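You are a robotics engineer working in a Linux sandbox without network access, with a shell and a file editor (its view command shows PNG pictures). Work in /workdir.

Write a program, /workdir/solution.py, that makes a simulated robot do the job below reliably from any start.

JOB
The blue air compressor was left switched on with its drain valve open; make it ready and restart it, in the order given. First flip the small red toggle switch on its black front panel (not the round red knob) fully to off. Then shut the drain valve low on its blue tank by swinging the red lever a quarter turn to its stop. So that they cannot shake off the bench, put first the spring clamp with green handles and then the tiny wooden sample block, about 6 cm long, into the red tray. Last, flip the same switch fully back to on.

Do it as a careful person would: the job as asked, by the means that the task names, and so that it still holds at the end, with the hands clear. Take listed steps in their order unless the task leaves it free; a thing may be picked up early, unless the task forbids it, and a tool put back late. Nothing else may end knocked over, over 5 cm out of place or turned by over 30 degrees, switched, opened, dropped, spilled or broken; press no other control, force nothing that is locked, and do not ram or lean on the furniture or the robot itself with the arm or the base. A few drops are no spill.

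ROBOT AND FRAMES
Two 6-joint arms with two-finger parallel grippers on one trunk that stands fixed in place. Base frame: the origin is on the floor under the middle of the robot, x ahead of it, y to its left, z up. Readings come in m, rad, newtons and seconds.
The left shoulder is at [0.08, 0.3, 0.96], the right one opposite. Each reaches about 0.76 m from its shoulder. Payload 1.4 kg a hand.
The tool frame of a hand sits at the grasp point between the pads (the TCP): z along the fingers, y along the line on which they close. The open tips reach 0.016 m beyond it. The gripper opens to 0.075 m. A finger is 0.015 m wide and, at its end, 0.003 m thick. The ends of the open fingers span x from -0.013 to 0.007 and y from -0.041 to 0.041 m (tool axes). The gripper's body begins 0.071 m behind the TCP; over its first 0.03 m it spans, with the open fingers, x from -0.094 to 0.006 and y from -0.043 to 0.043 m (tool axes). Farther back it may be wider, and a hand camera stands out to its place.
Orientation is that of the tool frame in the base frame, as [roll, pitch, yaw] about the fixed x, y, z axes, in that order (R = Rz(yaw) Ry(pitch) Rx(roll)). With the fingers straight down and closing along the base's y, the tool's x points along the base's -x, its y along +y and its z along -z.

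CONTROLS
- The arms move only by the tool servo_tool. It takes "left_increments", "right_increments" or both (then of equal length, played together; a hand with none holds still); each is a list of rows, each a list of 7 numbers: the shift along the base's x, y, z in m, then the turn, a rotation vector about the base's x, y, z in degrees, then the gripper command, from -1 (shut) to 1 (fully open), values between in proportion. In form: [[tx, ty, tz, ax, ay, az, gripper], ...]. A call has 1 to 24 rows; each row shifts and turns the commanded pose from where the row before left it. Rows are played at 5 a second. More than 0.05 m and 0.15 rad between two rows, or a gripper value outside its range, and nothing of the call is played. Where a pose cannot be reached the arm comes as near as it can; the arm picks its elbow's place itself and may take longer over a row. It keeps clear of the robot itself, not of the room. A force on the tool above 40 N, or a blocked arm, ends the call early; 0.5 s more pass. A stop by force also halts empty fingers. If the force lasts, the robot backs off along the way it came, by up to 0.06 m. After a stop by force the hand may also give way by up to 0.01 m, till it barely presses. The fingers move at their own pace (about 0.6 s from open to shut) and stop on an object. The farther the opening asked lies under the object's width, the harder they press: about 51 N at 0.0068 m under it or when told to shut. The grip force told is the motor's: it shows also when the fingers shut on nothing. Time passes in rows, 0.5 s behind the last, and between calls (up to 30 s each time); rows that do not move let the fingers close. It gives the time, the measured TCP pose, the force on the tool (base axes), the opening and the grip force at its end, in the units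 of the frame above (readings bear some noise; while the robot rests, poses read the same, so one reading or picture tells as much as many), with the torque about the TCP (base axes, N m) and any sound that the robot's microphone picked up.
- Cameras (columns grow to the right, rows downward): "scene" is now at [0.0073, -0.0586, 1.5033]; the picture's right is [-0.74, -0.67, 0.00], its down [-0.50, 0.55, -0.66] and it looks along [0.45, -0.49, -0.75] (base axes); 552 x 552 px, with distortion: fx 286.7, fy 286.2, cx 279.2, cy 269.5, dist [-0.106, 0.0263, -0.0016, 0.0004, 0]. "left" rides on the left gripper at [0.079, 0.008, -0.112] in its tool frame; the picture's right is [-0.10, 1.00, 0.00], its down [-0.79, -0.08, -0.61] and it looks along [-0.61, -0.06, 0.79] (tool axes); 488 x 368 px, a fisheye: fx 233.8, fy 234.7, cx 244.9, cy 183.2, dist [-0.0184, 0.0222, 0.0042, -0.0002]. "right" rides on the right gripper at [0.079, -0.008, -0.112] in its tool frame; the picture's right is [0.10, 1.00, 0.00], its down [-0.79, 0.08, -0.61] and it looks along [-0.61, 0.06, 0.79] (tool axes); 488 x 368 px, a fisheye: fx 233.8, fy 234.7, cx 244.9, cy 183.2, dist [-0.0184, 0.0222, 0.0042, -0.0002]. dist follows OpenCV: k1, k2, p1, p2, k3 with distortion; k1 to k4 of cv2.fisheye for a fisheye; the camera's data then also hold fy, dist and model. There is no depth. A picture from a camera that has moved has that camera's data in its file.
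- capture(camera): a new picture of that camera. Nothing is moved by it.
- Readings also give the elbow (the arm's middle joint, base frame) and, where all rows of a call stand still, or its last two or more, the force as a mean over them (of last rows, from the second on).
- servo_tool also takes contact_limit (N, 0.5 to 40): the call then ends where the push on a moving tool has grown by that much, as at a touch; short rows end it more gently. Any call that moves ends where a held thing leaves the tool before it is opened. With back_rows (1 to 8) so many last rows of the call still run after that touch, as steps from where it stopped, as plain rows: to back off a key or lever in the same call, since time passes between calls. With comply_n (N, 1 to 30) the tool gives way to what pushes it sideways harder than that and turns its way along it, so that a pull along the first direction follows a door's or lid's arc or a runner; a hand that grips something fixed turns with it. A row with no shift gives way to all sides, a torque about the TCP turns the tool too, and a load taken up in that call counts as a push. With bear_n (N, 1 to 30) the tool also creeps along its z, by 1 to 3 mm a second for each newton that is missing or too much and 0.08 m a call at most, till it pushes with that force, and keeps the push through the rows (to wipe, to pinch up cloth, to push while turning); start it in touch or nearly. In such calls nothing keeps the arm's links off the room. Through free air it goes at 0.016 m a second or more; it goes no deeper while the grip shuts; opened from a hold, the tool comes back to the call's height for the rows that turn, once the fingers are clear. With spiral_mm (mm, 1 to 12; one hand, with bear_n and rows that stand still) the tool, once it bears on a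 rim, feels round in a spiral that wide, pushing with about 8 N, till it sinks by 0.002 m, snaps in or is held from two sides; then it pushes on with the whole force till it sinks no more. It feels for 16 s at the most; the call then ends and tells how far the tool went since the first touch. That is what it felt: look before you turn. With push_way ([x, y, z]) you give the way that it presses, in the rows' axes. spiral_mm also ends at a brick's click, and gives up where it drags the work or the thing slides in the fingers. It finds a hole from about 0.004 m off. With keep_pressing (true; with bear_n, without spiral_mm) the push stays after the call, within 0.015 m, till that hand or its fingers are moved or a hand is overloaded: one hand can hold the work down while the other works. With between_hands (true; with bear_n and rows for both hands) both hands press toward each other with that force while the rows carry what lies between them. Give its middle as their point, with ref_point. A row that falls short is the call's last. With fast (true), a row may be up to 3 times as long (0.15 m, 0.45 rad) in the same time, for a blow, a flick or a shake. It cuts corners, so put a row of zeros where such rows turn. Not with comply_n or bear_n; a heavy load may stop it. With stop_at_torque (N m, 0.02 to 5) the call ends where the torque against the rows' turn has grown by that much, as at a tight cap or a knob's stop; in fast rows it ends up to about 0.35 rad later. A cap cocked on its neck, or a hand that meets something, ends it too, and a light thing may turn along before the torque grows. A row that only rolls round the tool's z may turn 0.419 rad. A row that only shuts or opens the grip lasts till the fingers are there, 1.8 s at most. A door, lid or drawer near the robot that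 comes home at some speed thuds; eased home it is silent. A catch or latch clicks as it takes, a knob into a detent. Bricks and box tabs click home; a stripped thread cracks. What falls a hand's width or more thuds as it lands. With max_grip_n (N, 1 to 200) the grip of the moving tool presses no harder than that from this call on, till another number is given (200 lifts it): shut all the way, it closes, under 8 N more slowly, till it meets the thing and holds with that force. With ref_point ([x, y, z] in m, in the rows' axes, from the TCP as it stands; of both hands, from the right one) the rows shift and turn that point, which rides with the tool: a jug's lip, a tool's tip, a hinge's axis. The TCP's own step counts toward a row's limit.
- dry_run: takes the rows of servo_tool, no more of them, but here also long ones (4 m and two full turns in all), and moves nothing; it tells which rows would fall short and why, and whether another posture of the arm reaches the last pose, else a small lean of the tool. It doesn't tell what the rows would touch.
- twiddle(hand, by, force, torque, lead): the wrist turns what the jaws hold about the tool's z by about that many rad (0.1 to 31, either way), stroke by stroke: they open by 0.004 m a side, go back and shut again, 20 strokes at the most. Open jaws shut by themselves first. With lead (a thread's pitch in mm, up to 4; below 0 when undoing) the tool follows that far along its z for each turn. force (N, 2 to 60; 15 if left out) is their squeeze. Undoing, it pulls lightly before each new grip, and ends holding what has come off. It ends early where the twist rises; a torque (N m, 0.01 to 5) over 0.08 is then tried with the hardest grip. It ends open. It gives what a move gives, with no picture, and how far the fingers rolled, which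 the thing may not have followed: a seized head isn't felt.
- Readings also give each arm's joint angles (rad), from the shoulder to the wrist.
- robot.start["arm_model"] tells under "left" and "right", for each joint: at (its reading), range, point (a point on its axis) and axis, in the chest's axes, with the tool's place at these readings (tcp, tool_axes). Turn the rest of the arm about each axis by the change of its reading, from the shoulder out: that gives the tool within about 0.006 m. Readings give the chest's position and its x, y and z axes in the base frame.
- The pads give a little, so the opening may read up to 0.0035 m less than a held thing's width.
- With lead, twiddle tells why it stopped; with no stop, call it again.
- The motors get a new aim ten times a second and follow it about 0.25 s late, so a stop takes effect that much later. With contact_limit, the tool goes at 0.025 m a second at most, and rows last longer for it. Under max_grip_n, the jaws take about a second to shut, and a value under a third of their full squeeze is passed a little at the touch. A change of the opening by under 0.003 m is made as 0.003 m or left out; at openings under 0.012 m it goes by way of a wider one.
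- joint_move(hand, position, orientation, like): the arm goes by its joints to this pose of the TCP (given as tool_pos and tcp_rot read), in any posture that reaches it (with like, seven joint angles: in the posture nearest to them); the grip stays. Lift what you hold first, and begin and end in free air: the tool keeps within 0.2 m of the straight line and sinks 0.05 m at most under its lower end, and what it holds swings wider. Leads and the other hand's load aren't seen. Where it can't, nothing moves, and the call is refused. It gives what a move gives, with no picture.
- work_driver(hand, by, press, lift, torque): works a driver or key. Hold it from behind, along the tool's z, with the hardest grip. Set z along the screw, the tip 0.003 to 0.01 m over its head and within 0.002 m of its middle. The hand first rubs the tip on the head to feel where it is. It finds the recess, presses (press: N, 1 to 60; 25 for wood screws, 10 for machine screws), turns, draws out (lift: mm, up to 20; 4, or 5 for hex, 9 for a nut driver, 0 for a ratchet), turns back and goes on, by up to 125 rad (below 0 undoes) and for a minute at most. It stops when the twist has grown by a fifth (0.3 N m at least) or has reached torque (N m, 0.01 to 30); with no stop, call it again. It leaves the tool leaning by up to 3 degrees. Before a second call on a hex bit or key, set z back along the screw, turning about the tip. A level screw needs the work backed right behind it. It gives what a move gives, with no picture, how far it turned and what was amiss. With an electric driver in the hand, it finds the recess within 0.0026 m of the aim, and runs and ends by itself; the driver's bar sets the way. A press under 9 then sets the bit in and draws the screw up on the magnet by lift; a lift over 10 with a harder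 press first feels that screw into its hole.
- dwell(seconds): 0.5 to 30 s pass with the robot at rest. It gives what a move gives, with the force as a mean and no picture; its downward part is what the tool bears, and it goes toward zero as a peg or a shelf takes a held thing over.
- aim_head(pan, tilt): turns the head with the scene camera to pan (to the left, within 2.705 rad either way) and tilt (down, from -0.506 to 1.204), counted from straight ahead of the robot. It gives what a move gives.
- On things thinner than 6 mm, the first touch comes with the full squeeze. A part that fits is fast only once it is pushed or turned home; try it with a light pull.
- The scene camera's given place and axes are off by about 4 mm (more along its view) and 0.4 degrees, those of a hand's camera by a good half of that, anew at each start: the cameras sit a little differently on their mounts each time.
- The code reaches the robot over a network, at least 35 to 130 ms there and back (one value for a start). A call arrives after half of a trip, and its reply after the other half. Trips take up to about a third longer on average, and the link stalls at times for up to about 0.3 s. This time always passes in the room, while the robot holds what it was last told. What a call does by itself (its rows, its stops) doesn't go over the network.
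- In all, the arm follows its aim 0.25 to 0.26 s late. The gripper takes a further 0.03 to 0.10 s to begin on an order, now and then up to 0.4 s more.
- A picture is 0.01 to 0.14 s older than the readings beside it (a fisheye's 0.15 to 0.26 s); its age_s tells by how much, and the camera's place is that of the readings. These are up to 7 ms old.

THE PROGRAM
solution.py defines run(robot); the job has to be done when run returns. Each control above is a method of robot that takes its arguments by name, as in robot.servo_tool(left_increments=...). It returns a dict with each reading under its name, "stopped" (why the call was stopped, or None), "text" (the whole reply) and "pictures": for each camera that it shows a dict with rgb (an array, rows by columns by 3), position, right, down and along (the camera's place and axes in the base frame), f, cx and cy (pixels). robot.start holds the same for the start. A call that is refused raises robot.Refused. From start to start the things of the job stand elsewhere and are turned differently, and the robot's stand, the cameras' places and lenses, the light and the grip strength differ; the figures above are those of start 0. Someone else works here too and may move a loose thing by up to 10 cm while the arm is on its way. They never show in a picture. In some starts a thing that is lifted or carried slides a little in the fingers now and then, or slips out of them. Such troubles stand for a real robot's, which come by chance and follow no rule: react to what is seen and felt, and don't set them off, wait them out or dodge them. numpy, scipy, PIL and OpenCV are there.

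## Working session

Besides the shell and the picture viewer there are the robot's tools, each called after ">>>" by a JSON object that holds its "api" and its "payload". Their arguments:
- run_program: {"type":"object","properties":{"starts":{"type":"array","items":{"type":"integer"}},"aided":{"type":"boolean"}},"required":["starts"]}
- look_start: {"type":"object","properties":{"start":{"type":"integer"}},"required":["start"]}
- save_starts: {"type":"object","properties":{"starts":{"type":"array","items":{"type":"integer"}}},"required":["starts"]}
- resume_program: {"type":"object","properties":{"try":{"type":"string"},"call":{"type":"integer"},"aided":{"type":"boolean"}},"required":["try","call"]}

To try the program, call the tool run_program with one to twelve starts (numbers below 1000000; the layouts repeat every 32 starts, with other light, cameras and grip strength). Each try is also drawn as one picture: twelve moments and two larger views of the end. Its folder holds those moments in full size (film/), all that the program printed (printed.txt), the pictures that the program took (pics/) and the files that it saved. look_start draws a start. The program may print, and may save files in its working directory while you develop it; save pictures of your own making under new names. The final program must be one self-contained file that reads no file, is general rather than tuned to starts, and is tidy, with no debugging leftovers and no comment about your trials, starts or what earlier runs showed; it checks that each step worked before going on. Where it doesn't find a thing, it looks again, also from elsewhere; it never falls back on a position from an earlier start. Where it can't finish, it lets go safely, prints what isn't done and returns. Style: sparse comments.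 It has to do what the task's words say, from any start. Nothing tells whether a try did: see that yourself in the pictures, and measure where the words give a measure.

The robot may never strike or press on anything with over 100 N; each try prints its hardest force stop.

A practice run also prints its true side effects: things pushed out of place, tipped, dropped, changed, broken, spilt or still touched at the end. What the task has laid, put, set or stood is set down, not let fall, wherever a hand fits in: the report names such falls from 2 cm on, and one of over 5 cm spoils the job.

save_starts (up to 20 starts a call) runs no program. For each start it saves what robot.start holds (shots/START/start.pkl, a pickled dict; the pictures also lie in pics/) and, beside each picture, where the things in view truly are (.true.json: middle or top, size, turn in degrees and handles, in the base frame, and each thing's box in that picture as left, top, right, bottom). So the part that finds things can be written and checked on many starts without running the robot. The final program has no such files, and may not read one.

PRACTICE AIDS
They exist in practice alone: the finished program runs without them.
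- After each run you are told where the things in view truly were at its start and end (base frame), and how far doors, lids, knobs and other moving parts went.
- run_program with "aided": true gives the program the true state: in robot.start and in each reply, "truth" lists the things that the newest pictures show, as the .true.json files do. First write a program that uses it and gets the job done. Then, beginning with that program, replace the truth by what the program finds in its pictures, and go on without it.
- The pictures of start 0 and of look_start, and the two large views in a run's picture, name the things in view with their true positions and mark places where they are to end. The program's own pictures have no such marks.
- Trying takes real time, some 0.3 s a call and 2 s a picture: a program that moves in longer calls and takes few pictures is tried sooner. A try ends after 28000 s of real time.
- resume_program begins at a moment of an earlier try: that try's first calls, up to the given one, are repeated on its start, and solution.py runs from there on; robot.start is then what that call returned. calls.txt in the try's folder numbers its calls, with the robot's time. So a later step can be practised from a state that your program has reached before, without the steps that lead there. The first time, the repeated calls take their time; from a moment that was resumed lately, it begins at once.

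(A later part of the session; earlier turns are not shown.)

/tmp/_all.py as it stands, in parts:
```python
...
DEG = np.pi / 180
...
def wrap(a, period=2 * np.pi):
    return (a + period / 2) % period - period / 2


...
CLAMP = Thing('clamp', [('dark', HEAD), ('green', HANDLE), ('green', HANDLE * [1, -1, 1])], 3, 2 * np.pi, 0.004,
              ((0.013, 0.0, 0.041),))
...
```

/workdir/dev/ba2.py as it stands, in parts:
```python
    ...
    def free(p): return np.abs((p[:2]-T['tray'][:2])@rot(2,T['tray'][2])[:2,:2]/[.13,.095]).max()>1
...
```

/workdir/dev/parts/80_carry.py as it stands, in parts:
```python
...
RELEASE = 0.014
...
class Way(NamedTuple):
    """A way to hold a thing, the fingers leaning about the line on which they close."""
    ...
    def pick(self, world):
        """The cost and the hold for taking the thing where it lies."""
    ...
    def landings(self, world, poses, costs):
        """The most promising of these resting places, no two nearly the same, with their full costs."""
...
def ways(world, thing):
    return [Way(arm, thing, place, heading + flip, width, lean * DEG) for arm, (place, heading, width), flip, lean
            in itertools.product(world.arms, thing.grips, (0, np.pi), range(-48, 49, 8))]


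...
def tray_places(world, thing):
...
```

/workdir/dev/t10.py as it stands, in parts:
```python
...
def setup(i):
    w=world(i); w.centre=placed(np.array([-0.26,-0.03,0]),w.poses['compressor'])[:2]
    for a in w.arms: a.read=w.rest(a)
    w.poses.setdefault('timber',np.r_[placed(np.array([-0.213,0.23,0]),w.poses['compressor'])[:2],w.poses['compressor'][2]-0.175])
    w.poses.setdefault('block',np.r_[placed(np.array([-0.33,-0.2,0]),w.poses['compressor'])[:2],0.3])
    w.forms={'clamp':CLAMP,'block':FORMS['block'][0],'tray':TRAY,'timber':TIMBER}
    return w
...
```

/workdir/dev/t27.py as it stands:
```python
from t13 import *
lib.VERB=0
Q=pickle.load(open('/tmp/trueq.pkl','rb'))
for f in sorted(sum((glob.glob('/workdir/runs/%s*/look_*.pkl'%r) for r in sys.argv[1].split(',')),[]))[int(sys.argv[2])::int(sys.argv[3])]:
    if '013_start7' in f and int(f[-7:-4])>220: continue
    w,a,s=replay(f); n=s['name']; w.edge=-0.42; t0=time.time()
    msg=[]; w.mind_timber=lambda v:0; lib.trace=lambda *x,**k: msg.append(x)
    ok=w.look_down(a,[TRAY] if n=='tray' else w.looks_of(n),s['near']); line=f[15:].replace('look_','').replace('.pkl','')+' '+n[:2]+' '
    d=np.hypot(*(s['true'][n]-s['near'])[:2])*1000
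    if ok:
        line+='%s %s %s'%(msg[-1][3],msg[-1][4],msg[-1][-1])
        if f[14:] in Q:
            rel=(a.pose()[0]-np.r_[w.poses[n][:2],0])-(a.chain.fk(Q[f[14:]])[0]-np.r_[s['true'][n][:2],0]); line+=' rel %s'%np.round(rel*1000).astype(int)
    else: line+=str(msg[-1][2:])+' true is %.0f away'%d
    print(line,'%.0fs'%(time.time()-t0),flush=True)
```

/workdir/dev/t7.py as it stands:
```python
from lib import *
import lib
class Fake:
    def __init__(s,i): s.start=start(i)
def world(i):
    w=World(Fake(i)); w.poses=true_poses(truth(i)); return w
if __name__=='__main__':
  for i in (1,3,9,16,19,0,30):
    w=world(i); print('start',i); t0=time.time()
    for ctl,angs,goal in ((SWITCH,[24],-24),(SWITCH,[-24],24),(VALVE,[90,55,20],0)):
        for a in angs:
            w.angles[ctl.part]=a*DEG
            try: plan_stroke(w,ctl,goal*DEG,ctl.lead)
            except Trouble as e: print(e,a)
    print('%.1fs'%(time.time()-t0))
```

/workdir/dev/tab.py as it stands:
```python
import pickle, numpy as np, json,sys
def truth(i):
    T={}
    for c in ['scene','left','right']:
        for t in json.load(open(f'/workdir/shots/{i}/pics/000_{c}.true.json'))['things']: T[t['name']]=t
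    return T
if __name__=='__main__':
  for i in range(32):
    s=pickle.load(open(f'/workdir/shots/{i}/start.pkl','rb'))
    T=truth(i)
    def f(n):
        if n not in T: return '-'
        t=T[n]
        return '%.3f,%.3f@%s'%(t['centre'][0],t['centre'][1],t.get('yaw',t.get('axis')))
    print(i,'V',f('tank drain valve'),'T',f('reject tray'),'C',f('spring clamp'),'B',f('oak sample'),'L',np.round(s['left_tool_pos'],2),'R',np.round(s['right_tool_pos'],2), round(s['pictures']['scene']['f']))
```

View /tmp/a.png

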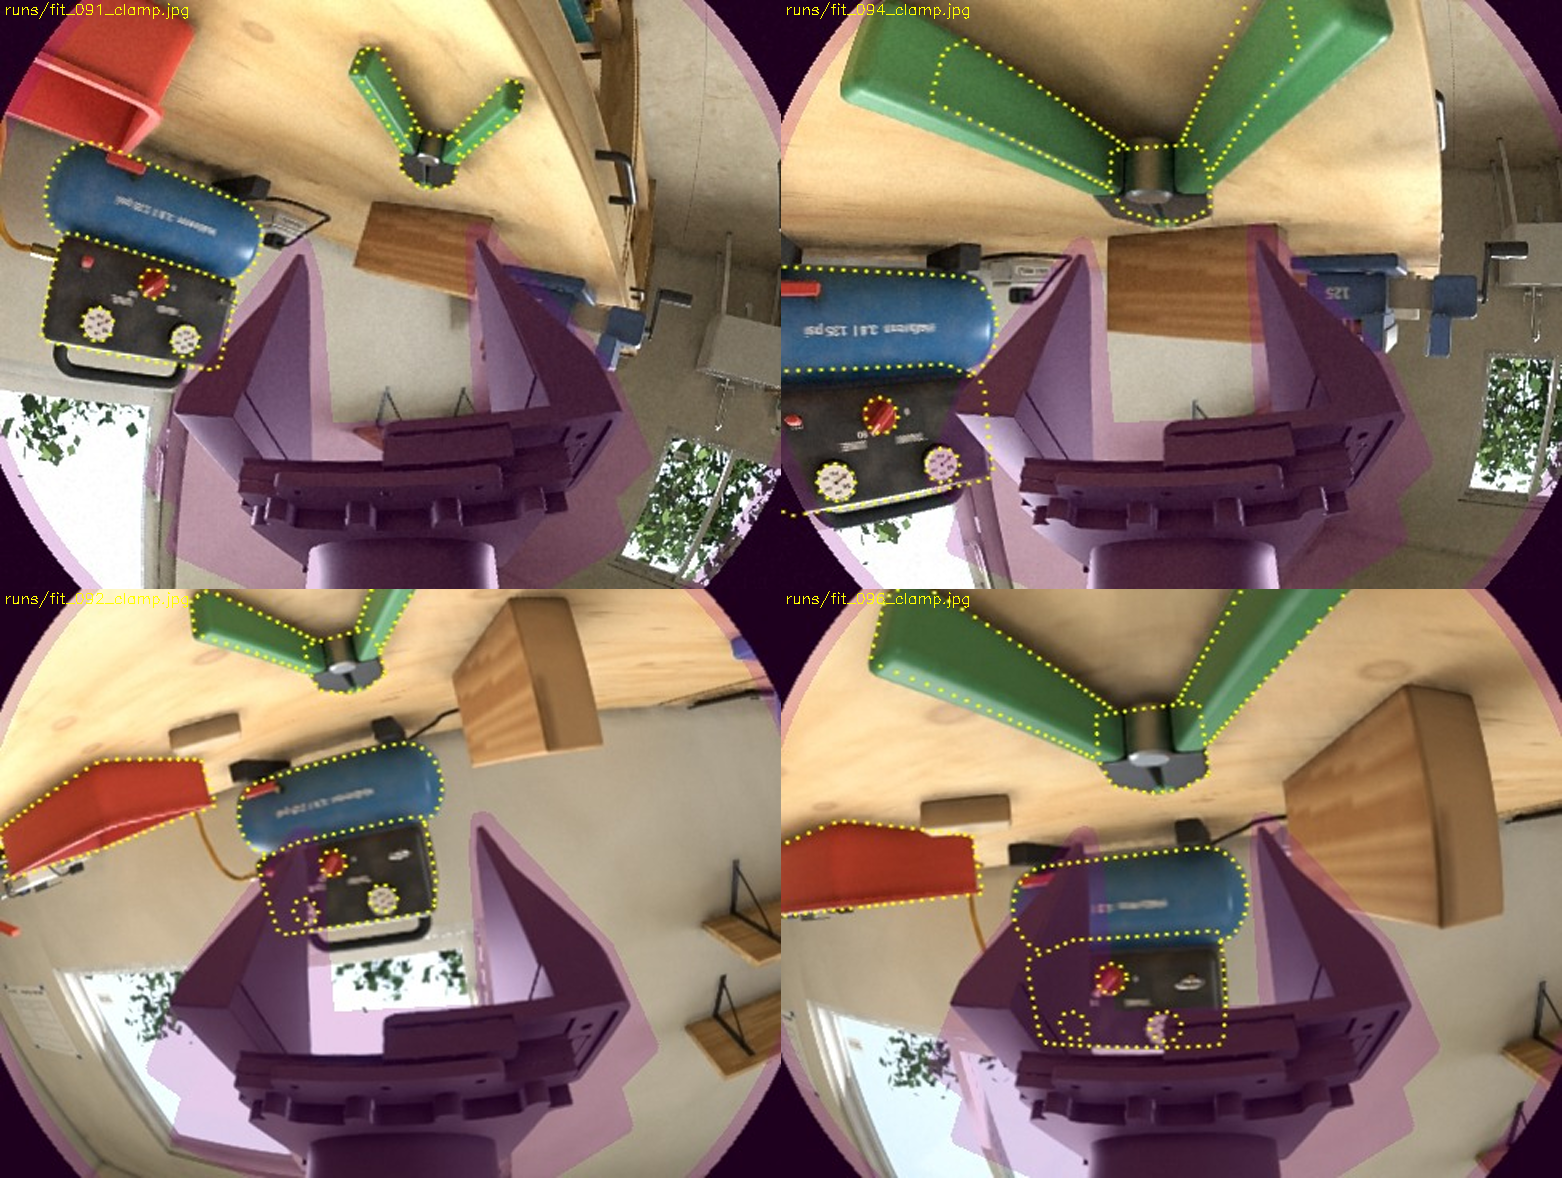

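```bash
cd /workdir && cat dev/parts/20_shapes* dev/parts/30_vision*
```

```text
# Shapes: lists of (colour channel, corners of a convex part), nearest part first. Heights count from the bench top.

def box(x, y, z):
    return np.array(list(itertools.product(x, y, z)), float)


def prism(outline, heights):
    return np.array([(x, y, z) for x, y in outline for z in heights], float)


def ring(x, y, z, radius, n=20):
    t = np.arange(n) * 2 * np.pi / n
    return np.stack([np.full(n, x), y + radius * np.cos(t), z + radius * np.sin(t)], -1)


def rounded(hx, hy, radius):
    return [(sx * (hx - radius + radius * np.cos(t)), sy * (hy - radius + radius * np.sin(t)))
            for sx in (-1, 1) for sy in (-1, 1) for t in np.linspace(0, np.pi / 2, 4)]


def placed(points, pose):
    return points @ rot(2, pose[2]).T + [pose[0], pose[1], BENCH]


def shifted(p, R, old, new):
    """A hand pose that keeps its place to a thing which goes from one pose to another."""
    turn = rot(2, new[2] - old[2])
    return apply(turn, p - [*old[:2], 0]) + [*new[:2], 0], turn @ R


# The compressor's frame lies under the middle of its panel, x into it. The switch's angle counts upward,
# the lever's from shut (pointing right) to open (upright).
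SWITCH_PIVOT = np.array([0.0, -0.09, 0.178])
VALVE_PIVOT = np.array([-0.0077, -0.06, 0.052])
SWITCH_THROW = 24 * DEG
PADDLE = box((-0.0258, -0.0015), (-0.0066, 0.0066), (-0.0028, 0.0028))
LEVER = box((-0.0034, 0.0034), (-0.044, 0.0055), (-0.0066, 0.0066))
KNOB = np.vstack([ring(0, 0, 0.178, 0.0173), ring(-0.0095, 0, 0.178, 0.0173),
                  box((-0.02,), (0,), (-0.017, 0.017)) @ rot(0, 45 * DEG).T + [0, 0, 0.178]])
GAUGES = [ring(-0.0104, y, 0.2404, 0.02) for y in (-0.06, 0.06)]
HOUSING = np.array([(x, y, z + 0.2153) for x, less in ((0.0048, 0.0045), (0.0093, 0), (0.146, 0))
                    for y, z in rounded(0.1276 - less, 0.0631 - less, 0.012 - less)])
TANK_X, TANK_Z, TANK_R, TANK_HALF, TANK_CAP = 0.08, 0.094, 0.065, 0.118, 0.053
TANK = np.array([(TANK_X + TANK_R * np.cos(b) * np.cos(a), side * (TANK_HALF + TANK_CAP * np.sin(b)),
                  TANK_Z + TANK_R * np.cos(b) * np.sin(a))
                 for side in (-1, 1) for b in np.linspace(0, 1.45, 7) for a in np.arange(32) * np.pi / 16])


def compressor_shape(switch, lever):
    return [('red', PADDLE @ rot(1, switch).T + SWITCH_PIVOT), ('red', LEVER @ rot(0, -lever).T + VALVE_PIVOT),
            ('red', KNOB), ('bright', GAUGES[0]), ('bright', GAUGES[1]), ('black', HOUSING), ('blue', TANK)]


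class Thing(NamedTuple):
    name: str
    shape: list
    known_by: int  # how many of its parts have edges that can be relied on
    period: float  # the turn after which it looks the same
    pixel: float  # how finely it is searched for
    grips: tuple = ()  # (place along its x, heading of the jaws, width)


TRAY_HALF, TRAY_FLOOR_HALF, TRAY_TOP, TRAY_FLOOR = (0.1244, 0.0893), (0.1188, 0.084), 0.0605, 0.004
TRAY = Thing('tray', [('rosy', np.vstack([prism(rounded(*TRAY_HALF, 0.016), (TRAY_TOP - 0.004, TRAY_TOP)),
                                          prism(rounded(*TRAY_FLOOR_HALF, 0.012), (0.0015,))]))], 1, np.pi, 0.006)
TIMBER = Thing('timber', [('brown', box((-0.08, 0.08), (-0.019, 0.019), (0, 0.089)))], 1, np.pi, 0.005)

# The clamp's frame lies at its pivot, x toward the jaws. It is taken by the head, where a squeeze cannot open it.
HEAD = prism([(x, s * y) for x, y in ((-0.001, 0.019), (0.037, 0.022), (0.062, 0.008)) for s in (-1, 1)], (0.001, 0.019))
HANDLE = prism([(0, 0.010), (0, 0.020), (-0.086, 0.035), (-0.085, 0.043)], (0.002, 0.018))
CLAMP = Thing('clamp', [('dark', HEAD), ('green', HANDLE), ('green', HANDLE * [1, -1, 1])], 3, 2 * np.pi, 0.004,
              ((0.013, 0.0, 0.041),))


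def block(length, width, height):
    top = box((-length / 2, length / 2), (-width / 2, width / 2), (height,))
    return Thing('block', [('pale', top), ('shade', np.vstack([top, top * [1, 1, 0]]))], 1, np.pi, 0.003,
                 ((0.0, 0.0, width), (0.0, np.pi / 2, length)))


# After a fall the block may lie on its edge or stand on its end.
FORMS = {'clamp': [CLAMP], 'block': [block(0.059, 0.0295, 0.0175), block(0.059, 0.0175, 0.0295), block(0.0295, 0.0175, 0.059)]}

TIP = np.array([0.0, 0.0, 0.016])


def hand_parts(opening):
    """Convex parts of a hand in its tool frame: two fingers, body, motor, camera, camera bracket."""
    stations = ((0.016, -0.010, 0.003), (-0.005, -0.022, 0.006), (-0.055, -0.08, 0.022), (-0.085, -0.08, 0.022))
    finger = np.vstack([box((back, 0.007), (opening / 2, opening / 2 + thick), (z,)) for z, back, thick in stations])
    return [finger, finger * [1, -1, 1], box((-0.094, 0.006), (-0.045, 0.045), (-0.1, -0.071)),
            box((-0.072, -0.016), (-0.028, 0.028), (-0.18, -0.1)), box((0.074, 0.102), (-0.018, 0.018), (-0.138, -0.11)),
            box((-0.016, 0.074), (-0.008, 0.008), (-0.13, -0.12))]


# Vision: shapes are laid over a picture and moved until their outlines sit on colour edges.

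class View:
    """A picture with its camera. `hidden` marks the pixels that cannot show the bench."""

    def __init__(self, picture):
        self.rgb = picture['rgb']
        self.p = np.array(picture['position'], float)
        self.R = Rotation.from_matrix(np.array([picture[k] for k in ('right', 'down', 'along')]).T).as_matrix()
        self.f, self.c = np.array([picture['f'], picture['fy']]), np.array([picture['cx'], picture['cy']])
        self.k, self.fisheye = np.array(picture['dist'], float), picture['model'] == 'fisheye'
        self.hidden = np.zeros(self.rgb.shape[:2], np.uint8)
        self.maps = colour_maps(self.rgb)
        if self.fisheye:
            v, u = np.indices(self.hidden.shape)
            radius = np.hypot(u - self.c[0], v - self.c[1]).astype(int)
            lit = np.bincount(radius.ravel(), self.rgb.max(2).ravel()) / np.maximum(np.bincount(radius.ravel()), 1)
            self.hidden[radius > np.nonzero(lit > 25)[0].max(initial=0) - 10] = 1

    def project(self, points):
        Q, k = (points - self.p) @ self.R, self.k
        if self.fisheye:
            r = np.hypot(Q[..., 0], Q[..., 1]) + 1e-12
            t = np.minimum(np.arctan2(r, Q[..., 2]), 1.7)
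            return Q[..., :2] * (t * np.polyval([*k[::-1], 1], t * t) / r)[..., None] * self.f + self.c
        x, y = np.moveaxis(Q[..., :2] / np.maximum(Q[..., 2:], 1e-3), -1, 0)
        r2 = np.minimum(x * x + y * y, 4.0)
        g = 1 + r2 * (k[0] + r2 * (k[1] + r2 * k[4]))
        return np.stack([x * g + 2 * k[2] * x * y + k[3] * (r2 + 2 * x * x),
                         y * g + k[2] * (r2 + 2 * y * y) + 2 * k[3] * x * y], -1) * self.f + self.c

    def moved(self, p, R):
        view = copy.copy(self)
        view.p, view.R = p, R
        return view

    def cover(self, mask, points, margin):
        uv = np.clip(self.project(points), -3000, 3000).astype(np.int32)
        hull = cv2.convexHull(uv)
        cv2.fillConvexPoly(mask, hull, 1)
        cv2.polylines(mask, [hull], True, 1, 2 * margin + 1)

    def without(self, parts, margin):
        """The same view with these convex parts hidden."""
        view = copy.copy(self)
        view.hidden = self.hidden.copy()
        for corners in parts:
            view.cover(view.hidden, corners, margin)
        return view

    def onto_level(self, points, z):
        ray = points - self.p
        return (self.p + ray * ((z - self.p[2]) / np.minimum(ray[..., 2], -1e-6))[..., None])[..., :2]


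def colour_maps(rgb):
    """Channels scaled so that a step of 1 is a clear edge of the thing they are named for."""
    r, g, b = np.moveaxis(cv2.GaussianBlur(rgb.astype(np.float32), (0, 0), 0.7), -1, 0)
    total = r + g + b + 30
    light = np.log(total)
    return {'red': np.clip(np.minimum(r - 2 * g + b, r - b) / total, 0, None) / 0.11,
            'rosy': np.clip((r - g) / (np.ptp([r, g, b], axis=0) + 40), 0, None) / 0.22,
            'green': np.clip(np.minimum(g - r, g - b) / total + 0.06, 0, None) / 0.06,
            'blue': np.clip(np.minimum(b - r, 2 * (g - r)) / total + 0.04, 0, None) / 0.12,
            'bright': light / 0.5, 'shade': -light / 0.2, 'dark': -np.log(r + 15) / 0.25,
            'pale': np.log((b + 10) / (r + 10) ** 0.7) / 0.1, 'glare': (b > 240).astype(np.float32),
            'brown': np.log((r + 10) / (g + 10)) / 0.05, 'black': -np.log(np.maximum(r, b) + 15) / 0.3}


def sample(image, uv, outside=0.0):
    flat = uv.reshape(-1, uv.shape[-2], 2).astype(np.float32)
    return cv2.remap(image, flat[..., 0], flat[..., 1], cv2.INTER_LINEAR, borderValue=outside).reshape(uv.shape[:-1])


def inside(polygon, points):
    edge = np.roll(polygon, -1, 0) - polygon
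    rel = points[:, None] - polygon
    return (edge[:, 0] * rel[..., 1] - edge[:, 1] * rel[..., 0] > 0).all(1)


class Outline:
    """Points along the silhouettes of a shape's parts, each a mix of two corners."""

    def __init__(self, view, shape, step):
        corners = np.vstack([c for _, c in shape])
        axis = corners.mean(0) - view.p
        axis /= np.linalg.norm(axis)
        across = np.cross(axis, view.R[:, 1])
        across /= -np.linalg.norm(across)
        ray = corners - view.p
        flat = ray @ np.stack([across, np.cross(axis, across)], -1) / np.maximum(ray @ axis, 1e-3)[:, None]
        uv = view.project(corners)
        pieces, fronts, first = [], [], 0
        for part, (channel, own) in enumerate(shape):
            a = first + cv2.convexHull(flat[first:first + len(own)].astype(np.float32), returnPoints=False)[:, 0]
            b, first = np.roll(a, -1), first + len(own)
            ends = np.r_[0, np.cumsum(np.linalg.norm(uv[a] - uv[b], axis=1) + 1e-6)]
            n = int(np.clip(ends[-1] / step, 12, 120))
            at = (np.arange(n) + 0.5) * ends[-1] / n
            k = np.searchsorted(ends, at) - 1
            t = (at - ends[k]) / np.diff(ends)[k]
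            points = corners[a[k]] + t[:, None] * (corners[b[k]] - corners[a[k]]) - view.p
            points = points @ np.stack([across, np.cross(axis, across)], -1) / np.maximum(points @ axis, 1e-3)[:, None]
            points += 0.02 * (points - flat[a].mean(0)) * (1 if channel != 'shade' else -1)
            keep = np.full(n, channel is not None)
            for front in fronts:
                keep &= ~inside(front, points)
            fronts.append(flat[a])
            pieces.append((np.full(n, part)[keep], a[k][keep], b[k][keep], t[keep]))
        self.part, self.a, self.b, self.t = map(np.concatenate, zip(*pieces))
        self.channels = [channel for channel, _ in shape]

    def points(self, shape, ahead=0.0):
        corners = np.vstack([c for _, c in shape])
        return corners[self.a] + (self.t + ahead)[:, None] * (corners[self.b] - corners[self.a])

    def drawn(self, shape, project):
        """Places and outward normals."""
        uv = project(self.points(shape))
        d = project(self.points(shape, 0.01)) - uv
        return uv, np.stack([d[:, 1], -d[:, 0]], -1) / (np.linalg.norm(d, axis=1, keepdims=True) + 1e-12)

    def read(self, maps, uv):
        """Each point's own channel at uv (points, n, 2)."""
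        values = np.zeros(uv.shape[:-1], np.float32)
        for part in np.unique(self.part):
            values[self.part == part] = sample(maps[self.channels[part]], uv[self.part == part])
        return values

    def contrast(self, maps, hidden, uv, normal, gap):
        """How clear the edge is (-1 to 1) and whether it is in sight, at uv (points, n, 2)."""
        inner, outer = uv - gap * normal[:, None], uv + gap * normal[:, None]
        seen = sample(hidden.astype(np.float32), uv, 1.0) < 0.01
        return np.clip(self.read(maps, inner) - self.read(maps, outer), -1, 1) * seen, seen


def at_pose(shape, pose):
    return [(channel, placed(corners, pose)) for channel, corners in shape]


def blurred(maps, shape, sigma):
    return {c: cv2.GaussianBlur(maps[c], (0, 0), sigma) for c, _ in shape if c}


def grid(reach, step):
    line = np.arange(-int(reach / step), int(reach / step) + 1) * step
    return np.stack(np.meshgrid(line, line), -1).reshape(-1, 2).astype(float)


def match(view, shape):
    """Per part: the mean clearness of its outline in sight, and the share of the outline that is in sight."""
    outline = Outline(view, shape, 3)
    uv, normal = outline.drawn(shape, view.project)
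    value, seen = outline.contrast(view.maps, view.hidden, uv[:, None], normal, 2.0)
    total, count, sight = (np.bincount(outline.part, w, len(shape)) for w in (value[:, 0], None, seen[:, 0]))
    return total / np.maximum(sight, 1), sight / np.maximum(count, 1)


def likeness(view, shape, least_sight, in_glare=0.0):
    """How well a shape fits all round: half its outline's mean clearness, half that of the worst stretch."""
    outline = Outline(view, shape, 1.5)
    uv, normal = outline.drawn(shape, view.project)
    slack = 0.0012 * view.f[0] / np.linalg.norm(shape[0][1].mean(0) - view.p)
    probes = uv[:, None] + np.linspace(-slack, slack, 5)[:, None] * normal[:, None]
    value, seen = outline.contrast(view.maps, view.hidden, probes, normal, 2.0)
    seen = seen.all(1)
    if seen.mean() < least_sight:
        return 0.0
    value = np.where(sample(view.maps['glare'], uv - 2 * normal) > 0.5, np.maximum(value.max(1), in_glare), value.max(1))[seen]
    window = np.ones(len(value) * len(shape) // 7 + 1)
    return (value.mean() + np.convolve(np.tile(value, 2), window / len(window), 'valid').min()) / 2


def refine(model, x, mean, sigma, reaches=(7, 5, 3, 2)):
    """Fits x to the edges nearby; model(x) gives (view, shape), and x has a prior (mean, sigma)."""
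    x, mean, sigma = (np.array(v, float) for v in (x, mean, sigma))
    for reach in reaches:
        view, shape = model(x)
        outline = Outline(view, shape, 3)
        uv, normal = outline.drawn(shape, view.project)
        along = np.arange(-reach, reach + 0.1, 0.5)
        probes = uv[:, None] + along[:, None] * normal[:, None]
        drop = outline.read(view.maps, probes - normal[:, None]) - outline.read(view.maps, probes + normal[:, None])
        best = np.clip((drop * np.exp(-0.5 * (along / reach) ** 2)).argmax(1), 1, len(along) - 2)
        before, peak, after = (drop[np.arange(len(uv)), best + i] for i in (-1, 0, 1))
        offset = along[best] + np.clip(0.25 * (before - after) / np.minimum(before - 2 * peak + after, -1e-6), -0.5, 0.5)
        weight = np.clip(peak / 0.5 - 0.3, 0, 1) * (sample(view.hidden.astype(np.float32), probes, 1.0).max(1) < 0.01)
        J = np.zeros((len(uv), len(x)))
        for i, nudge in enumerate(np.eye(len(x)) * 1e-4):
            moved_view, moved = model(x + nudge)
            J[:, i] = ((moved_view.project(outline.points(moved)) - uv) * normal).sum(1) / 1e-4
        step = np.zeros(len(x))
        for scale in (reach, reach / 2, reach / 3, reach / 3):
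            w = weight * 0.2 / (1 + ((offset - J @ step) / scale) ** 2) ** 2
            step = np.linalg.solve(J.T @ (w[:, None] * J) + np.diag(sigma ** -2), J.T @ (w * offset) + (mean - x) / sigma ** 2)
        x = x + step
    return x


def search(view, shape, centre, reach, yaws, cell=0.09, pixel=0.003, keep=3):
    """Likely poses (x, y, yaw) of a shape on the bench within `reach` of `centre`, best first."""
    corners = np.vstack([c for _, c in shape])
    level = BENCH + corners[:, 2].mean()
    n = int((reach + cell + 2 * np.abs(corners[:, :2]).max()) / pixel)
    floor = grid(n, 1) * pixel + centre
    source = view.project(np.c_[floor, np.full(len(floor), level)]).reshape(2 * n + 1, -1, 2)
    maps = blurred({c: sample(view.maps[c], source) for c, _ in shape if c}, shape, 0.8)
    hidden = sample(view.hidden.astype(np.float32), source, 1.0)
    tiles = 2 * int(np.ceil(reach / (2 * cell) - 0.5)) + 1
    shifts, found = grid(reach / tiles / pixel + 0.5, 1), []
    for middle in centre + grid(tiles // 2, 1) * 2 * reach / tiles:
        for yaw in yaws:
            posed = at_pose(shape, (*middle, yaw))
            outline = Outline(view, posed, 0.008 * view.f[0] / np.linalg.norm(np.r_[middle, level] - view.p))
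            uv, normal = outline.drawn(posed, lambda P: (view.onto_level(P, level) - centre) / pixel + n)
            value, seen = outline.contrast(maps, hidden, uv[:, None] + shifts, -normal, 1.3)
            score = value.sum(0) / np.maximum(seen.sum(0), 0.8 * len(uv))
            found.append((score.max(), (*(middle + shifts[score.argmax()] * pixel), yaw)))
    poses = []
    for _, pose in sorted(found, reverse=True):
        if len(poses) < keep and all(np.hypot(pose[0] - p[0], pose[1] - p[1]) > 0.02 or
                                     abs(wrap(pose[2] - p[2])) > 0.6 for p in poses):
            poses.append(np.array(pose))
    return poses


def align(views, error, doubt, shape):
    """The joint error with which a shape of known place roughly covers its image; views(error) gives the View."""
    view, shifts, best = views(error), grid(54, 3), (-np.inf,)
    maps = blurred(view.maps, shape, 2.0)
    for roll, ahead in itertools.product((-4 * DEG, 0, 4 * DEG), (-0.015, 0, 0.015)):
        trial = view.moved(view.p + ahead * view.R[:, 2], view.R @ rot(2, roll))
        outline = Outline(trial, shape, 5)
        uv, normal = outline.drawn(shape, trial.project)
        value = outline.contrast(maps, view.hidden, uv[:, None] + shifts, normal, 3.0)[0]
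        k = value.mean(0).argmax()
        if value[:, k].mean() > best[0]:
            clear = value[:, k] > 0.3
            best = value[:, k].mean(), outline.points(shape)[clear], uv[clear] + shifts[k]
    _, points, uv = best
    return least_squares(lambda x: np.r_[0.1 * (views(x).project(points) - uv).ravel(), (x - error) / doubt],
                         error, x_scale=0.01).x


def redness(view, shape, part):
    """Sum over a part's image of how far it is red rather than not."""
    mask = np.zeros_like(view.hidden)
    view.cover(mask, shape[part][1], 0)
    return (np.minimum(view.maps['red'][(mask > 0) & (view.hidden == 0)], 1) - 0.5).sum()


def woody(view, corners, brightness, most_red):
    """Whether what these corners enclose is mostly of the colour of wood, and so bright against the picture."""
    mask = np.zeros_like(view.hidden)
    view.cover(mask, (3 * corners + corners.mean(0)) / 4, 0)
    face = (mask > 0) & (view.hidden == 0)
    r, g, b = view.rgb[face].T.astype(float)
    bright = r + g + b > brightness * np.percentile(view.rgb[::4, ::4].sum(2)[view.hidden[::4, ::4] == 0], 75)
    return (bright & (r > 0.92 * np.maximum(g, b)) & (view.maps['red'][face] < most_red)).sum() > 0.7 * face.sum() + 4


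def rating(view, thing, pose, floor=0.0):
    shape = [(channel, corners + floor * UP) for channel, corners in at_pose(thing.shape, pose)]
    if thing.name != 'block':
        return likeness(view, shape, 0.25 if thing is TRAY and view.fisheye else 0.55)
    (_, top), (_, body) = shape
    if not (woody(view, top, 0.6, 0.5) and woody(view, body, 0.2, np.inf)):
        return 0.0
    # Where glare drowns the edges of the top, the shaded sides have to tell.
    return likeness(view, shape[:1], 0.55, 0.8 * match(view, shape)[0][1])


def candidates(view, thing, centre, reach, cell):
    yaws = np.arange(0, thing.period, 10 * DEG)
    return [pose for n in sorted({thing.known_by, len(thing.shape)})
            for pose in search(view, thing.shape[:n], centre, reach, yaws, cell, thing.pixel, 8 if reach > 0.2 else 5)]


def fitted(view, shape, pose):
    return refine(lambda x: (view, at_pose(shape, x)), pose, pose, (0.05, 0.05, 0.5), (4, 3, 2, 2))


def bench_edge(view, pose):
    """Where the bench ends in front of the compressor, in its frame: at the first long step from light to dark."""
    ahead = np.arange(-0.25, -0.7, -0.004)
    uv = view.project(placed(box(ahead, np.arange(-0.45, 0.45, 0.01), (0,)), pose)).reshape(len(ahead), -1, 2)
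    light, seen = sample(view.maps['bright'], uv), sample(view.hidden.astype(np.float32), uv, 1.0) < 0.01
    seen = seen[:-3] & seen[3:]
    drop = (np.clip(light[:-3] - light[3:], -0.25, 0.25) * seen).sum(1) / np.maximum(seen.sum(1), 20)
    return min(ahead[:-3][drop > 0.16][:1], default=-0.7) - 0.015


def find_compressor(view, shape):
    """Its pose, looked for around the bluest spots of the picture, or None."""
    floor = grid(1.2, 0.02)
    blue = cv2.GaussianBlur(np.minimum(view.maps['blue'], 1) * (view.hidden == 0), (0, 0), 5)
    blue = sample(blue, view.project(np.c_[floor, np.full(len(floor), BENCH + TANK_Z)]))
    for _ in range(4):
        seed = floor[blue.argmax()]
        blue[np.linalg.norm(floor - seed, axis=1) < 0.2] = 0
        yaws = np.arctan2(seed[1], seed[0]) + np.arange(-56, 57, 8) * DEG
        poses = search(view, shape, seed * (1 - 0.08 / max(np.hypot(*seed), 0.1)), 0.13, yaws, 0.05, 0.005, 3)
        for pose in (fitted(view, shape, pose) for pose in poses):
            clear, sight = match(view, at_pose(shape, pose))
            if clear @ sight > 4.3:
                return pose
    return None
```

```bash
cd /workdir && for r in runs/014_* runs/015_* runs/016_*; do echo -n "$(basename $r): "; awk '/\] down /{d=$0; sub(/.*down /,"",d); sub(/\] \[.*/,"]",d); w=1} w&&/look (clamp|block)/{s=$0; n=$0; sub(/.*look /,"",n); sub(/ .*/,"",n); if (s ~ /NOT SEEN/) {printf "%s NOTSEEN; ", n} else {sc=s; sub(/ marks.*/,"",sc); sub(/.* /,"",sc); sub(/.*change /,"",s); sub(/ off.*/,"",s); printf "%s %s %s; ", substr(n,1,1), sc, s; w=0}} END{print ""}' $r/trace.txt | sed 's/ \+/ /g; s/\.\]/]/g; s/\. / /g'; done; cat dev/t10.py
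```

```text
014_start12: c 0.98 [21 10 0]; b 1.15 [-2 5 -1]; 
014_start25: c 1.05 [ 0 2 -1]; c 1.08 [ 2 -1 -0]; b 0.65 [-62 12 -0]; 
014_start30: c 0.98 [1 2 0]; c 1.08 [ 2 -4 -0]; b 1.15 [ 3 -2 -2]; 
014_start4: c 1.04 [-0 -1 -0]; block NOTSEEN; b 1.15 [ 2 -5 1]; 
014_start5: c 1.04 [ 1 -1 0]; block NOTSEEN; b 1.15 [-1 3 -1]; 
014_start7: c 0.97 [-2 3 2]; c 1.08 [2 0 1]; 
015_start1: c 1.08 [ 0 -1 0]; block NOTSEEN; b 1.15 [4 2 1]; 
015_start10: c 1.05 [-1 -4 -0]; b 1.02 [-15 5 -2]; b 1.05 [ 1 -5 -0]; 
015_start12: c 1.06 [ 1 0 -0]; b 1.07 [ 9 -2 -1]; 
015_start25: c 1.03 [-0 -2 3]; c 1.04 [-0 -4 1]; b 1.10 [-2 1 -0]; 
015_start26: c 0.99 [-0 2 -2]; c 1.11 [3 3 3]; b 1.15 [ 3 1 -0]; 
015_start30: c 1.00 [2 2 1]; c 0.98 [0 1 1]; b 1.13 [ 3 1 -1]; 
015_start7: c 0.92 [ 1 -1 -0]; b 1.15 [-2 1 -0]; 
015_start9: c 1.06 [5 1 1]; b 1.15 [-2 -4 -1]; 
016_start11: clamp NOTSEEN; c 0.68 [-12 2 -1]; b 1.15 [-5 5 -0]; 
016_start20: c 1.00 [ 8 -1 3]; b 1.06 [ 0 1 -1]; 
016_start22: c 1.03 [ 3 -2 -2]; c 1.06 [ 6 -3 -3]; b 1.15 [2 1 0]; 
016_start24: c 1.02 [-5 6 0]; c 1.12 [-1 0 -2]; b 1.15 [-4 -3 -0]; 
016_start26: c 0.73 [12 -5 0]; b 1.03 [-0 -6 -1]; 
016_start29: c 1.00 [-0 -0 -0]; c 1.09 [ 1 -1 -0]; b 1.15 [ 3 -1 -0]; 
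016_start5: c 1.07 [5 2 2]; b 1.14 [-2 -2 -0]; b 1.12 [-3 1 0]; 
016_start6: c 0.94 [-0 -1 -0]; b 1.12 [ 2 -1 -2]; 
from lib import *
from t7 import world
import lib
def setup(i):
    w=world(i); w.centre=placed(np.array([-0.26,-0.03,0]),w.poses['compressor'])[:2]
    for a in w.arms: a.read=w.rest(a)
    w.poses.setdefault('timber',np.r_[placed(np.array([-0.213,0.23,0]),w.poses['compressor'])[:2],w.poses['compressor'][2]-0.175])
    w.poses.setdefault('block',np.r_[placed(np.array([-0.33,-0.2,0]),w.poses['compressor'])[:2],0.3])
    w.forms={'clamp':CLAMP,'block':FORMS['block'][0],'tray':TRAY,'timber':TIMBER}
    return w
if __name__=='__main__':
  import lib; lib.VERB=0; ims=[]
  for i in eval(sys.argv[1]):
    w=setup(i); t0=time.time(); out=''
    im=np.full((250,250,3),255,np.uint8); c=w.centre
    def px(P): return (np.stack([125-(P[:,1]-c[1]+0.05)*400,125-(P[:,0]-c[0])*400],-1)).astype(np.int32)
    def dr(sh,pose,col):
        for _,C in at_pose(sh,pose): cv2.polylines(im,[cv2.convexHull(px(C))],True,col)
    for n in w.forms: dr(w.forms[n].shape,w.poses[n],(0,0,255) if n=='tray' else (150,150,150))
    for n in ('clamp','block'):
      for k in range(3):
        try: way,relay=plan_carry(w,n,k<1)
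        except Trouble as e: out+=str(e); break
        out+=' | %s %s pick %.1f lean %.0f'%(n,way.arm.side[0],way.pick(w)[0],way.lean/DEG)
        if relay is None:
            ps,cs=way.landings(w,*tray_places(w,way.thing)); w.poses[n]=p=ps[cs.argmin()]
            g=footprints(w,way.thing,[p[:2]],15*DEG); j=np.abs(wrap(g[0][:,2]-p[2])).argmin()
            q=way.arm.solve(*way.hold().at(p))[0]; gp=np.min(way.arm.gaps(way.arm.raised(q[None],np.array([0,.025,.06,.1])),way.hold().opening,w.poses,[n]),-1)
            out+=' gap %.0f f %.0f r %.0f'%(g[1][j]*1000,gp[0]*1000,gp[1]*1000)
        else: w.poses[n]=relay; out+=' RELAY'
        dr(way.thing.shape,w.poses[n],(0,150,0) if relay is None else (255,0,0))
        if relay is None: break
    out+=' look %.2f'%min(a.lookout(w.poses['tray'][:2],w.poses)[0] for a in w.arms)
    print(i,out,'%.1fs'%(time.time()-t0)); cv2.putText(im,str(i),(3,14),0,0.5,(0,0,0)); ims.append(im)
  tile(ims,8,'/tmp/m%d.png'%i)
```

```bash
cd /workdir/dev && cat > t40.py <<'E'
from t10 import *
lib.VERB=0
for i in eval(sys.argv[1]):
    w=setup(i); t0=time.time(); free=tray_places(w,CLAMP); print(i,'free min %.2f'%free[1].min(), 'n',len(free[0]),'%.1fs'%(time.time()-t0))
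    for way in ways(w,CLAMP):
        out=''
        for tilt in (0,-12,12):
            class W(Way):
                def hold(s,margin=RELEASE,t=tilt*DEG): return Way.hold(s,margin,t)
            ps,cs=W(*way).landings(w,*free)
            if cs.min(initial=np.inf)<9:
                p=ps[cs.argmin()]; j=np.abs(free[0]-p).sum(1).argmin()
                out+='  | t%3d %.1f (place %.1f) yaw %4.0f'%(tilt,cs.min(),free[1][j],wrap(p[2])/DEG)
        if out: print(way.arm.side[0],'flip' if way.heading else '    ','%4.0f'%(way.lean/DEG),'pick %.1f'%way.pick(w)[0],out)
E
python t40.py "[11,22]"
```

```text
11 free min 0.97 n 794 3.0s
l       -48 pick 1.2   | t  0 5.0 (place 2.8) yaw  -60  | t 12 4.3 (place 2.1) yaw  -90
l       -40 pick 0.7   | t  0 8.7 (place 7.6) yaw  -90  | t 12 3.6 (place 2.1) yaw  -90
l       -32 pick 0.5   | t 12 4.5 (place 3.2) yaw  -90
l       -24 pick 0.4   | t 12 5.7 (place 3.4) yaw -105
l        -8 pick 0.2   | t-12 7.7 (place 5.1) yaw   90
l         0 pick 0.2   | t-12 5.0 (place 4.4) yaw   90
l         8 pick 0.2   | t-12 4.7 (place 3.3) yaw   90
l        16 pick 0.4   | t  0 6.4 (place 4.5) yaw   90
l        24 pick 1.7   | t  0 8.3 (place 5.1) yaw   90
l flip  -48 pick inf   | t  0 5.1 (place 3.3) yaw   90  | t-12 6.4 (place 2.7) yaw  105  | t 12 3.3 (place 2.7) yaw   90
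l flip  -40 pick inf   | t  0 5.1 (place 4.5) yaw   90  | t-12 5.1 (place 2.9) yaw  105  | t 12 2.7 (place 2.7) yaw   90
l flip  -32 pick inf   | t  0 5.2 (place 4.5) yaw   90  | t-12 3.2 (place 1.2) yaw  120  | t 12 3.0 (place 2.7) yaw   90
l flip  -24 pick inf   | t  0 7.4 (place 6.1) yaw  120  | t-12 8.2 (place 6.3) yaw  135  | t 12 3.5 (place 3.3) yaw   90
l flip  -16 pick inf   | t  0 8.3 (place 5.3) yaw  135  | t 12 6.5 (place 4.5) yaw   90
l flip   -8 pick inf   | t 12 7.3 (place 5.1) yaw   90
l flip    8 pick 1.0   | t-12 6.4 (place 3.4) yaw -105
l flip   16 pick 0.7   | t-12 6.9 (place 4.3) yaw -105
l flip   24 pick 0.6   | t-12 6.6 (place 3.9) yaw -105
l flip   32 pick 0.7   | t-12 6.7 (place 5.9) yaw -105
l flip   40 pick 1.1   | t  0 7.0 (place 4.8) yaw  -90
r       -48 pick inf   | t  0 6.5 (place 4.0) yaw   60  | t-12 5.3 (place 3.0) yaw   90
r       -40 pick inf   | t-12 4.6 (place 3.0) yaw   90
r       -32 pick inf   | t-12 6.0 (place 3.6) yaw  105
r       -24 pick inf   | t-12 6.8 (place 4.5) yaw   90
r         8 pick inf   | t 12 6.9 (place 4.8) yaw  -90
r flip  -48 pick inf   | t  0 6.6 (place 5.4) yaw -105  | t-12 3.6 (place 2.7) yaw  -90  | t 12 4.9 (place 3.4) yaw -105
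r flip  -40 pick inf   | t  0 6.2 (place 5.4) yaw -105  | t-12 3.0 (place 2.7) yaw  -90  | t 12 8.7 (place 8.1) yaw -120
r flip  -32 pick inf   | t  0 6.2 (place 3.4) yaw -105  | t-12 5.1 (place 4.8) yaw  -90  | t 12 7.1 (place 3.5) yaw -120
r flip  -24 pick inf   | t  0 5.9 (place 4.6) yaw -120  | t-12 5.6 (place 5.4) yaw -105
r flip  -16 pick inf   | t-12 7.3 (place 4.6) yaw -120
r flip    8 pick inf   | t 12 8.2 (place 3.6) yaw  105
r flip   16 pick inf   | t 12 6.8 (place 3.9) yaw  105
r flip   24 pick inf   | t 12 7.1 (place 4.3) yaw  105
22 free min 0.55 n 794 3.5s
l       -48 pick inf   | t 12 5.7 (place 3.3) yaw  -90
l       -40 pick 1.3   | t 12 8.1 (place 4.4) yaw  -90
l flip  -48 pick inf   | t  0 5.6 (place 4.4) yaw  105  | t-12 8.6 (place 4.3) yaw  105  | t 12 3.8 (place 2.7) yaw   90
l flip  -40 pick inf   | t  0 7.9 (place 6.0) yaw  120  | t-12 7.2 (place 4.3) yaw  120  | t 12 5.8 (place 4.3) yaw  105
l flip  -32 pick inf   | t  0 7.2 (place 4.5) yaw  120  | t-12 8.7 (place 5.2) yaw  135  | t 12 5.6 (place 4.7) yaw  105
r       -48 pick inf   | t  0 5.4 (place 3.6) yaw   90  | t-12 4.8 (place 2.5) yaw   90
r       -40 pick inf   | t  0 4.6 (place 3.6) yaw   90  | t-12 4.0 (place 2.5) yaw   90
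r       -32 pick inf   | t  0 4.3 (place 3.6) yaw   90  | t-12 3.3 (place 2.5) yaw   90  | t 12 4.1 (place 1.9) yaw  -60
r       -24 pick inf   | t  0 4.0 (place 3.6) yaw   90  | t-12 2.1 (place 1.7) yaw   75  | t 12 2.2 (place 1.5) yaw  -60
r       -16 pick inf   | t-12 3.4 (place 3.3) yaw   90  | t 12 2.6 (place 2.3) yaw  -75
r        -8 pick inf   | t-12 3.9 (place 3.6) yaw   90  | t 12 2.3 (place 2.2) yaw  -90
r         0 pick inf   | t  0 4.7 (place 4.1) yaw  -90  | t-12 4.2 (place 3.6) yaw   90  | t 12 2.3 (place 2.2) yaw  -90
r         8 pick inf   | t  0 4.6 (place 4.1) yaw  -90  | t 12 3.0 (place 2.2) yaw  -90
r        16 pick inf   | t  0 5.3 (place 3.3) yaw  -90  | t 12 8.2 (place 5.9) yaw  -90
r flip  -48 pick inf   | t  0 3.1 (place 2.2) yaw  -90  | t-12 2.9 (place 2.2) yaw  -75  | t 12 5.1 (place 3.6) yaw -105
r flip  -40 pick inf   | t  0 3.7 (place 3.3) yaw  -90  | t-12 2.4 (place 2.2) yaw  -75  | t 12 3.8 (place 1.7) yaw -105
r flip  -32 pick inf   | t  0 4.3 (place 4.1) yaw  -90  | t-12 2.3 (place 2.2) yaw  -90  | t 12 3.2 (place 1.7) yaw -105
r flip  -24 pick inf   | t  0 4.2 (place 4.1) yaw  -90  | t-12 2.2 (place 2.2) yaw  -90  | t 12 2.7 (place 1.9) yaw -120
r flip  -16 pick inf   | t  0 3.7 (place 3.5) yaw -105  | t-12 2.2 (place 2.2) yaw  -90  | t 12 4.3 (place 3.6) yaw   90
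r flip   -8 pick inf   | t  0 6.9 (place 5.4) yaw -135  | t-12 2.3 (place 2.2) yaw  -90  | t 12 4.1 (place 3.6) yaw   90
r flip    0 pick inf   | t-12 2.4 (place 2.0) yaw  -60  | t 12 2.9 (place 2.5) yaw   90
r flip    8 pick inf   | t  0 4.4 (place 3.6) yaw   90  | t-12 2.3 (place 1.2) yaw  -60  | t 12 2.9 (place 2.7) yaw   90
r flip   16 pick inf   | t  0 6.6 (place 5.8) yaw   90  | t-12 4.8 (place 3.5) yaw  -60  | t 12 3.1 (place 2.7) yaw   90
r flip   24 pick inf   | t  0 4.9 (place 4.4) yaw   90  | t 12 3.4 (place 3.0) yaw   90
r flip   32 pick inf   | t  0 5.0 (place 3.3) yaw   90  | t 12 4.1 (place 3.4) yaw   90
r flip   40 pick inf   | t  0 4.2 (place 3.4) yaw   90
```

```bash
cd /workdir/dev && cat ed.py && cat r27.sh && cat harness.py | head -130 && cat lib.py
```

```text
def sub(p,a,b,n=1):
    p='/workdir/dev/parts/'+p+'.py'
    s=open(p).read(); assert s.count(a)==n,(p,a,s.count(a)); open(p,'w').write(s.replace(a,b))
export OMP_NUM_THREADS=1; cd /workdir/dev
python t27.py $1 0 2 > /tmp/o0 2>&1 &
python t27.py $1 1 2 > /tmp/o1 2>&1; wait
sort /tmp/o0 /tmp/o1 | python -c "
import sys,re
n=0
for l in sys.stdin:
    m=re.search(r'rel \[(.*)\]',l); n+=1
    if not m or max(abs(int(x)) for x in m[1].split())>3 or float(l.split()[2])<0.9: print(l.rstrip()[:110].replace('_start','s'))
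print(n)"


import pickle, time
np.set_printoptions(precision=3, suppress=True, linewidth=170)
VERBOSE = 1
STATE = {'truth': {}, 't': 0.0, 'n': 0, 'pic': 0, 'log': []}


def trace(*a, level=1):
    line = '[%3d %5.1f] ' % (STATE['n'], STATE['t']) + ' '.join(str(x) for x in a)
    with open('trace.txt', 'a') as f:
        f.write(line + '\n')
    if level <= VERBOSE - 1:
        print(line)


def true_poses(T):
    o = {}
    if 'tank drain valve' in T:
        v = T['tank drain valve']; yaw = np.arctan2(-v['axis'][1], -v['axis'][0]); o['compressor'] = np.r_[np.array(v['pivot'][:2]) + rot(2, yaw)[:2, :2] @ [0.005, 0.06], yaw]
    for k, n in (('tray', 'reject tray'), ('block', 'oak sample'), ('timber', 'newel block')):
        if n in T: o[k] = np.r_[T[n]['centre'][:2], T[n]['yaw'] * DEG]
    if 'spring clamp' in T:
        t = T['spring clamp']; y = t['yaw'] * DEG; o['clamp'] = np.r_[np.array(t['centre'][:2]) - rot(2, y)[:2, :2] @ [-0.0129, 0.0218], y]
    return o


def versus(name, pose):
    T = true_poses(STATE['truth'])
    if name not in T or pose is None: return np.round(pose, 3) if pose is not None else ''
    d = pose - T[name]
    return 'off %.0f %.0f %.0f' % (d[0] * 1000, d[1] * 1000, wrap(d[2], 2 * np.pi if name == 'clamp' else np.pi) / DEG)


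def now(name):
    return STATE['truth'].get(name, {}).get('now')


def snap(view, shapes, tag):
    im = view.rgb[:, :, ::-1].copy()
    im[view.hidden > 0] = (im[view.hidden > 0] * 0.8 + [30, 0, 30]).astype(np.uint8)
    for sh in shapes:
        o = Outline(view, sh, 3); uv, n = o.drawn(sh, view.project)
        for p in uv[::2]:
            if np.abs(p).max() < 2000: cv2.circle(im, tuple((p * 16).astype(int)), 10, (0, 255, 255), -1, cv2.LINE_AA, 4)
    cv2.imwrite('fit_%03d_%s.jpg' % (STATE['n'], tag), im, [cv2.IMWRITE_JPEG_QUALITY, 92])


class Spy:
    def __init__(self, robot):
        self._r, self.start, self.Refused = robot, robot.start, robot.Refused
        self._see(robot.start)

    def _see(self, r):
        for t in r.get('truth') or []: STATE['truth'][t['name']] = t
        STATE['t'] = r.get('t', STATE['t'])

    def __getattr__(self, name):
        f = getattr(self._r, name)
        def call(**kw):
            if STATE['n'] > 420: raise SystemExit('dev call limit')
            r = f(**kw); STATE['n'] += 1; self._see(r)
            extra = {k: v for k, v in r.items() if not (k.startswith(('left', 'right', 'chest', 'head')) or k in ('t', 'text', 'truth', 'pictures', 'stopped', 'stops so far'))}
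            if extra or r.get('stopped'): trace('   !', name, extra, r.get('stopped'), level=2)
            if name == 'capture': STATE['pic'] = r
            if name == 'dwell': STATE['dwell'] = r
            STATE['log'].append((name, {k: v for k, v in kw.items()}, {k: v for k, v in r.items() if k != 'pictures'}))
            return r
        return call


def spied(run):
    def go(robot):
        try:
            run(Spy(robot))
        finally:
            pickle.dump(STATE['log'], open('log.pkl', 'wb'))
    return go


_look_down = World.look_down


def _recorded(self, arm, forms, near, *a):
    state = dict(poses=dict(self.poses), side=arm.side, error=arm.error.copy(), load=list(arm.load), name=forms[0].name, near=near.copy(), camera=(arm.camera.p, arm.camera.R))
    out = _look_down(self, arm, forms, near, *a)
    state.update(pic={'pictures': STATE['pic']['pictures']}, dwell={k: v for k, v in STATE['dwell'].items() if k != 'pictures'}, true=true_poses(STATE['truth']))
    pickle.dump(state, open('look_%03d.pkl' % STATE['n'], 'wb'))
    return out


World.look_down = _recorded
import glob,sys,os,pickle,json,time
_src=''.join(open(f).read() for f in sorted(glob.glob('/workdir/dev/parts/*.py')))
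open('/tmp/_all.py','w').write(_src)
exec(compile(_src,'/tmp/_all.py','exec'))
np.set_printoptions(precision=3,suppress=True,linewidth=170)
sys.path.insert(0,'/workdir/dev')
from tab import truth
def start(i): return pickle.load(open(f'/workdir/shots/{i}/start.pkl','rb'))
def loadpic(path):
    pic=json.load(open(path+'.json')); pic['rgb']=cv2.imread(path+'.png')[:,:,::-1].copy(); return pic
def trace(*a,level=1):
    if level<=VERB: print(*a)
VERB=1
def true_poses(T):
    if isinstance(T,list): T={t['name']:t for t in T}
    o={}
    if 'tank drain valve' in T:
        v=T['tank drain valve']; yaw=np.arctan2(-v['axis'][1],-v['axis'][0]); o['compressor']=np.r_[np.array(v['pivot'][:2])+rot(2,yaw)[:2,:2]@[0.005,0.06],yaw]
    for k,n in (('tray','reject tray'),('block','oak sample'),('timber','newel block')):
        if n in T: o[k]=np.r_[T[n]['centre'][:2],T[n]['yaw']*DEG]
    if 'spring clamp' in T:
        t=T['spring clamp']; y=t['yaw']*DEG; o['clamp']=np.r_[np.array(t['centre'][:2])-rot(2,y)[:2,:2]@[-0.0129,0.0218],y]
    return o
def draw(view,shapes,sc=2,hid=True):
    im=view.rgb[:,:,::-1].copy()
    if hid: im[view.hidden>0]=(im[view.hidden>0]*0.7+[50,0,50]).astype(np.uint8)
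    im=cv2.resize(im,None,fx=sc,fy=sc,interpolation=cv2.INTER_CUBIC)
    for sh in shapes:
        o=Outline(view,sh,3); uv,n=o.drawn(sh,view.project)
        for p in uv:
            if np.abs(p).max()<2000: cv2.circle(im,tuple(((p+.5)*sc*16-8).astype(int)),10,(0,255,255),-1,cv2.LINE_AA,4)
    return im
def tile(ims,cols,path):
    H=max(i.shape[0] for i in ims); W=max(i.shape[1] for i in ims); M=np.zeros(((len(ims)+cols-1)//cols*H,cols*W,3),np.uint8)
    for k,i in enumerate(ims): M[k//cols*H:k//cols*H+i.shape[0],k%cols*W:k%cols*W+i.shape[1]]=i
    cv2.imwrite(path,M)

TRUE={}
def versus(name,pose):
    if name not in TRUE or pose is None: return ''
    d=pose-TRUE[name]; return 'off %.0f %.0f %.0f'%(d[0]*1000,d[1]*1000,wrap(d[2],2*np.pi if name=='clamp' else np.pi)/DEG)
def snap(*a): pass
def now(n): return None
```

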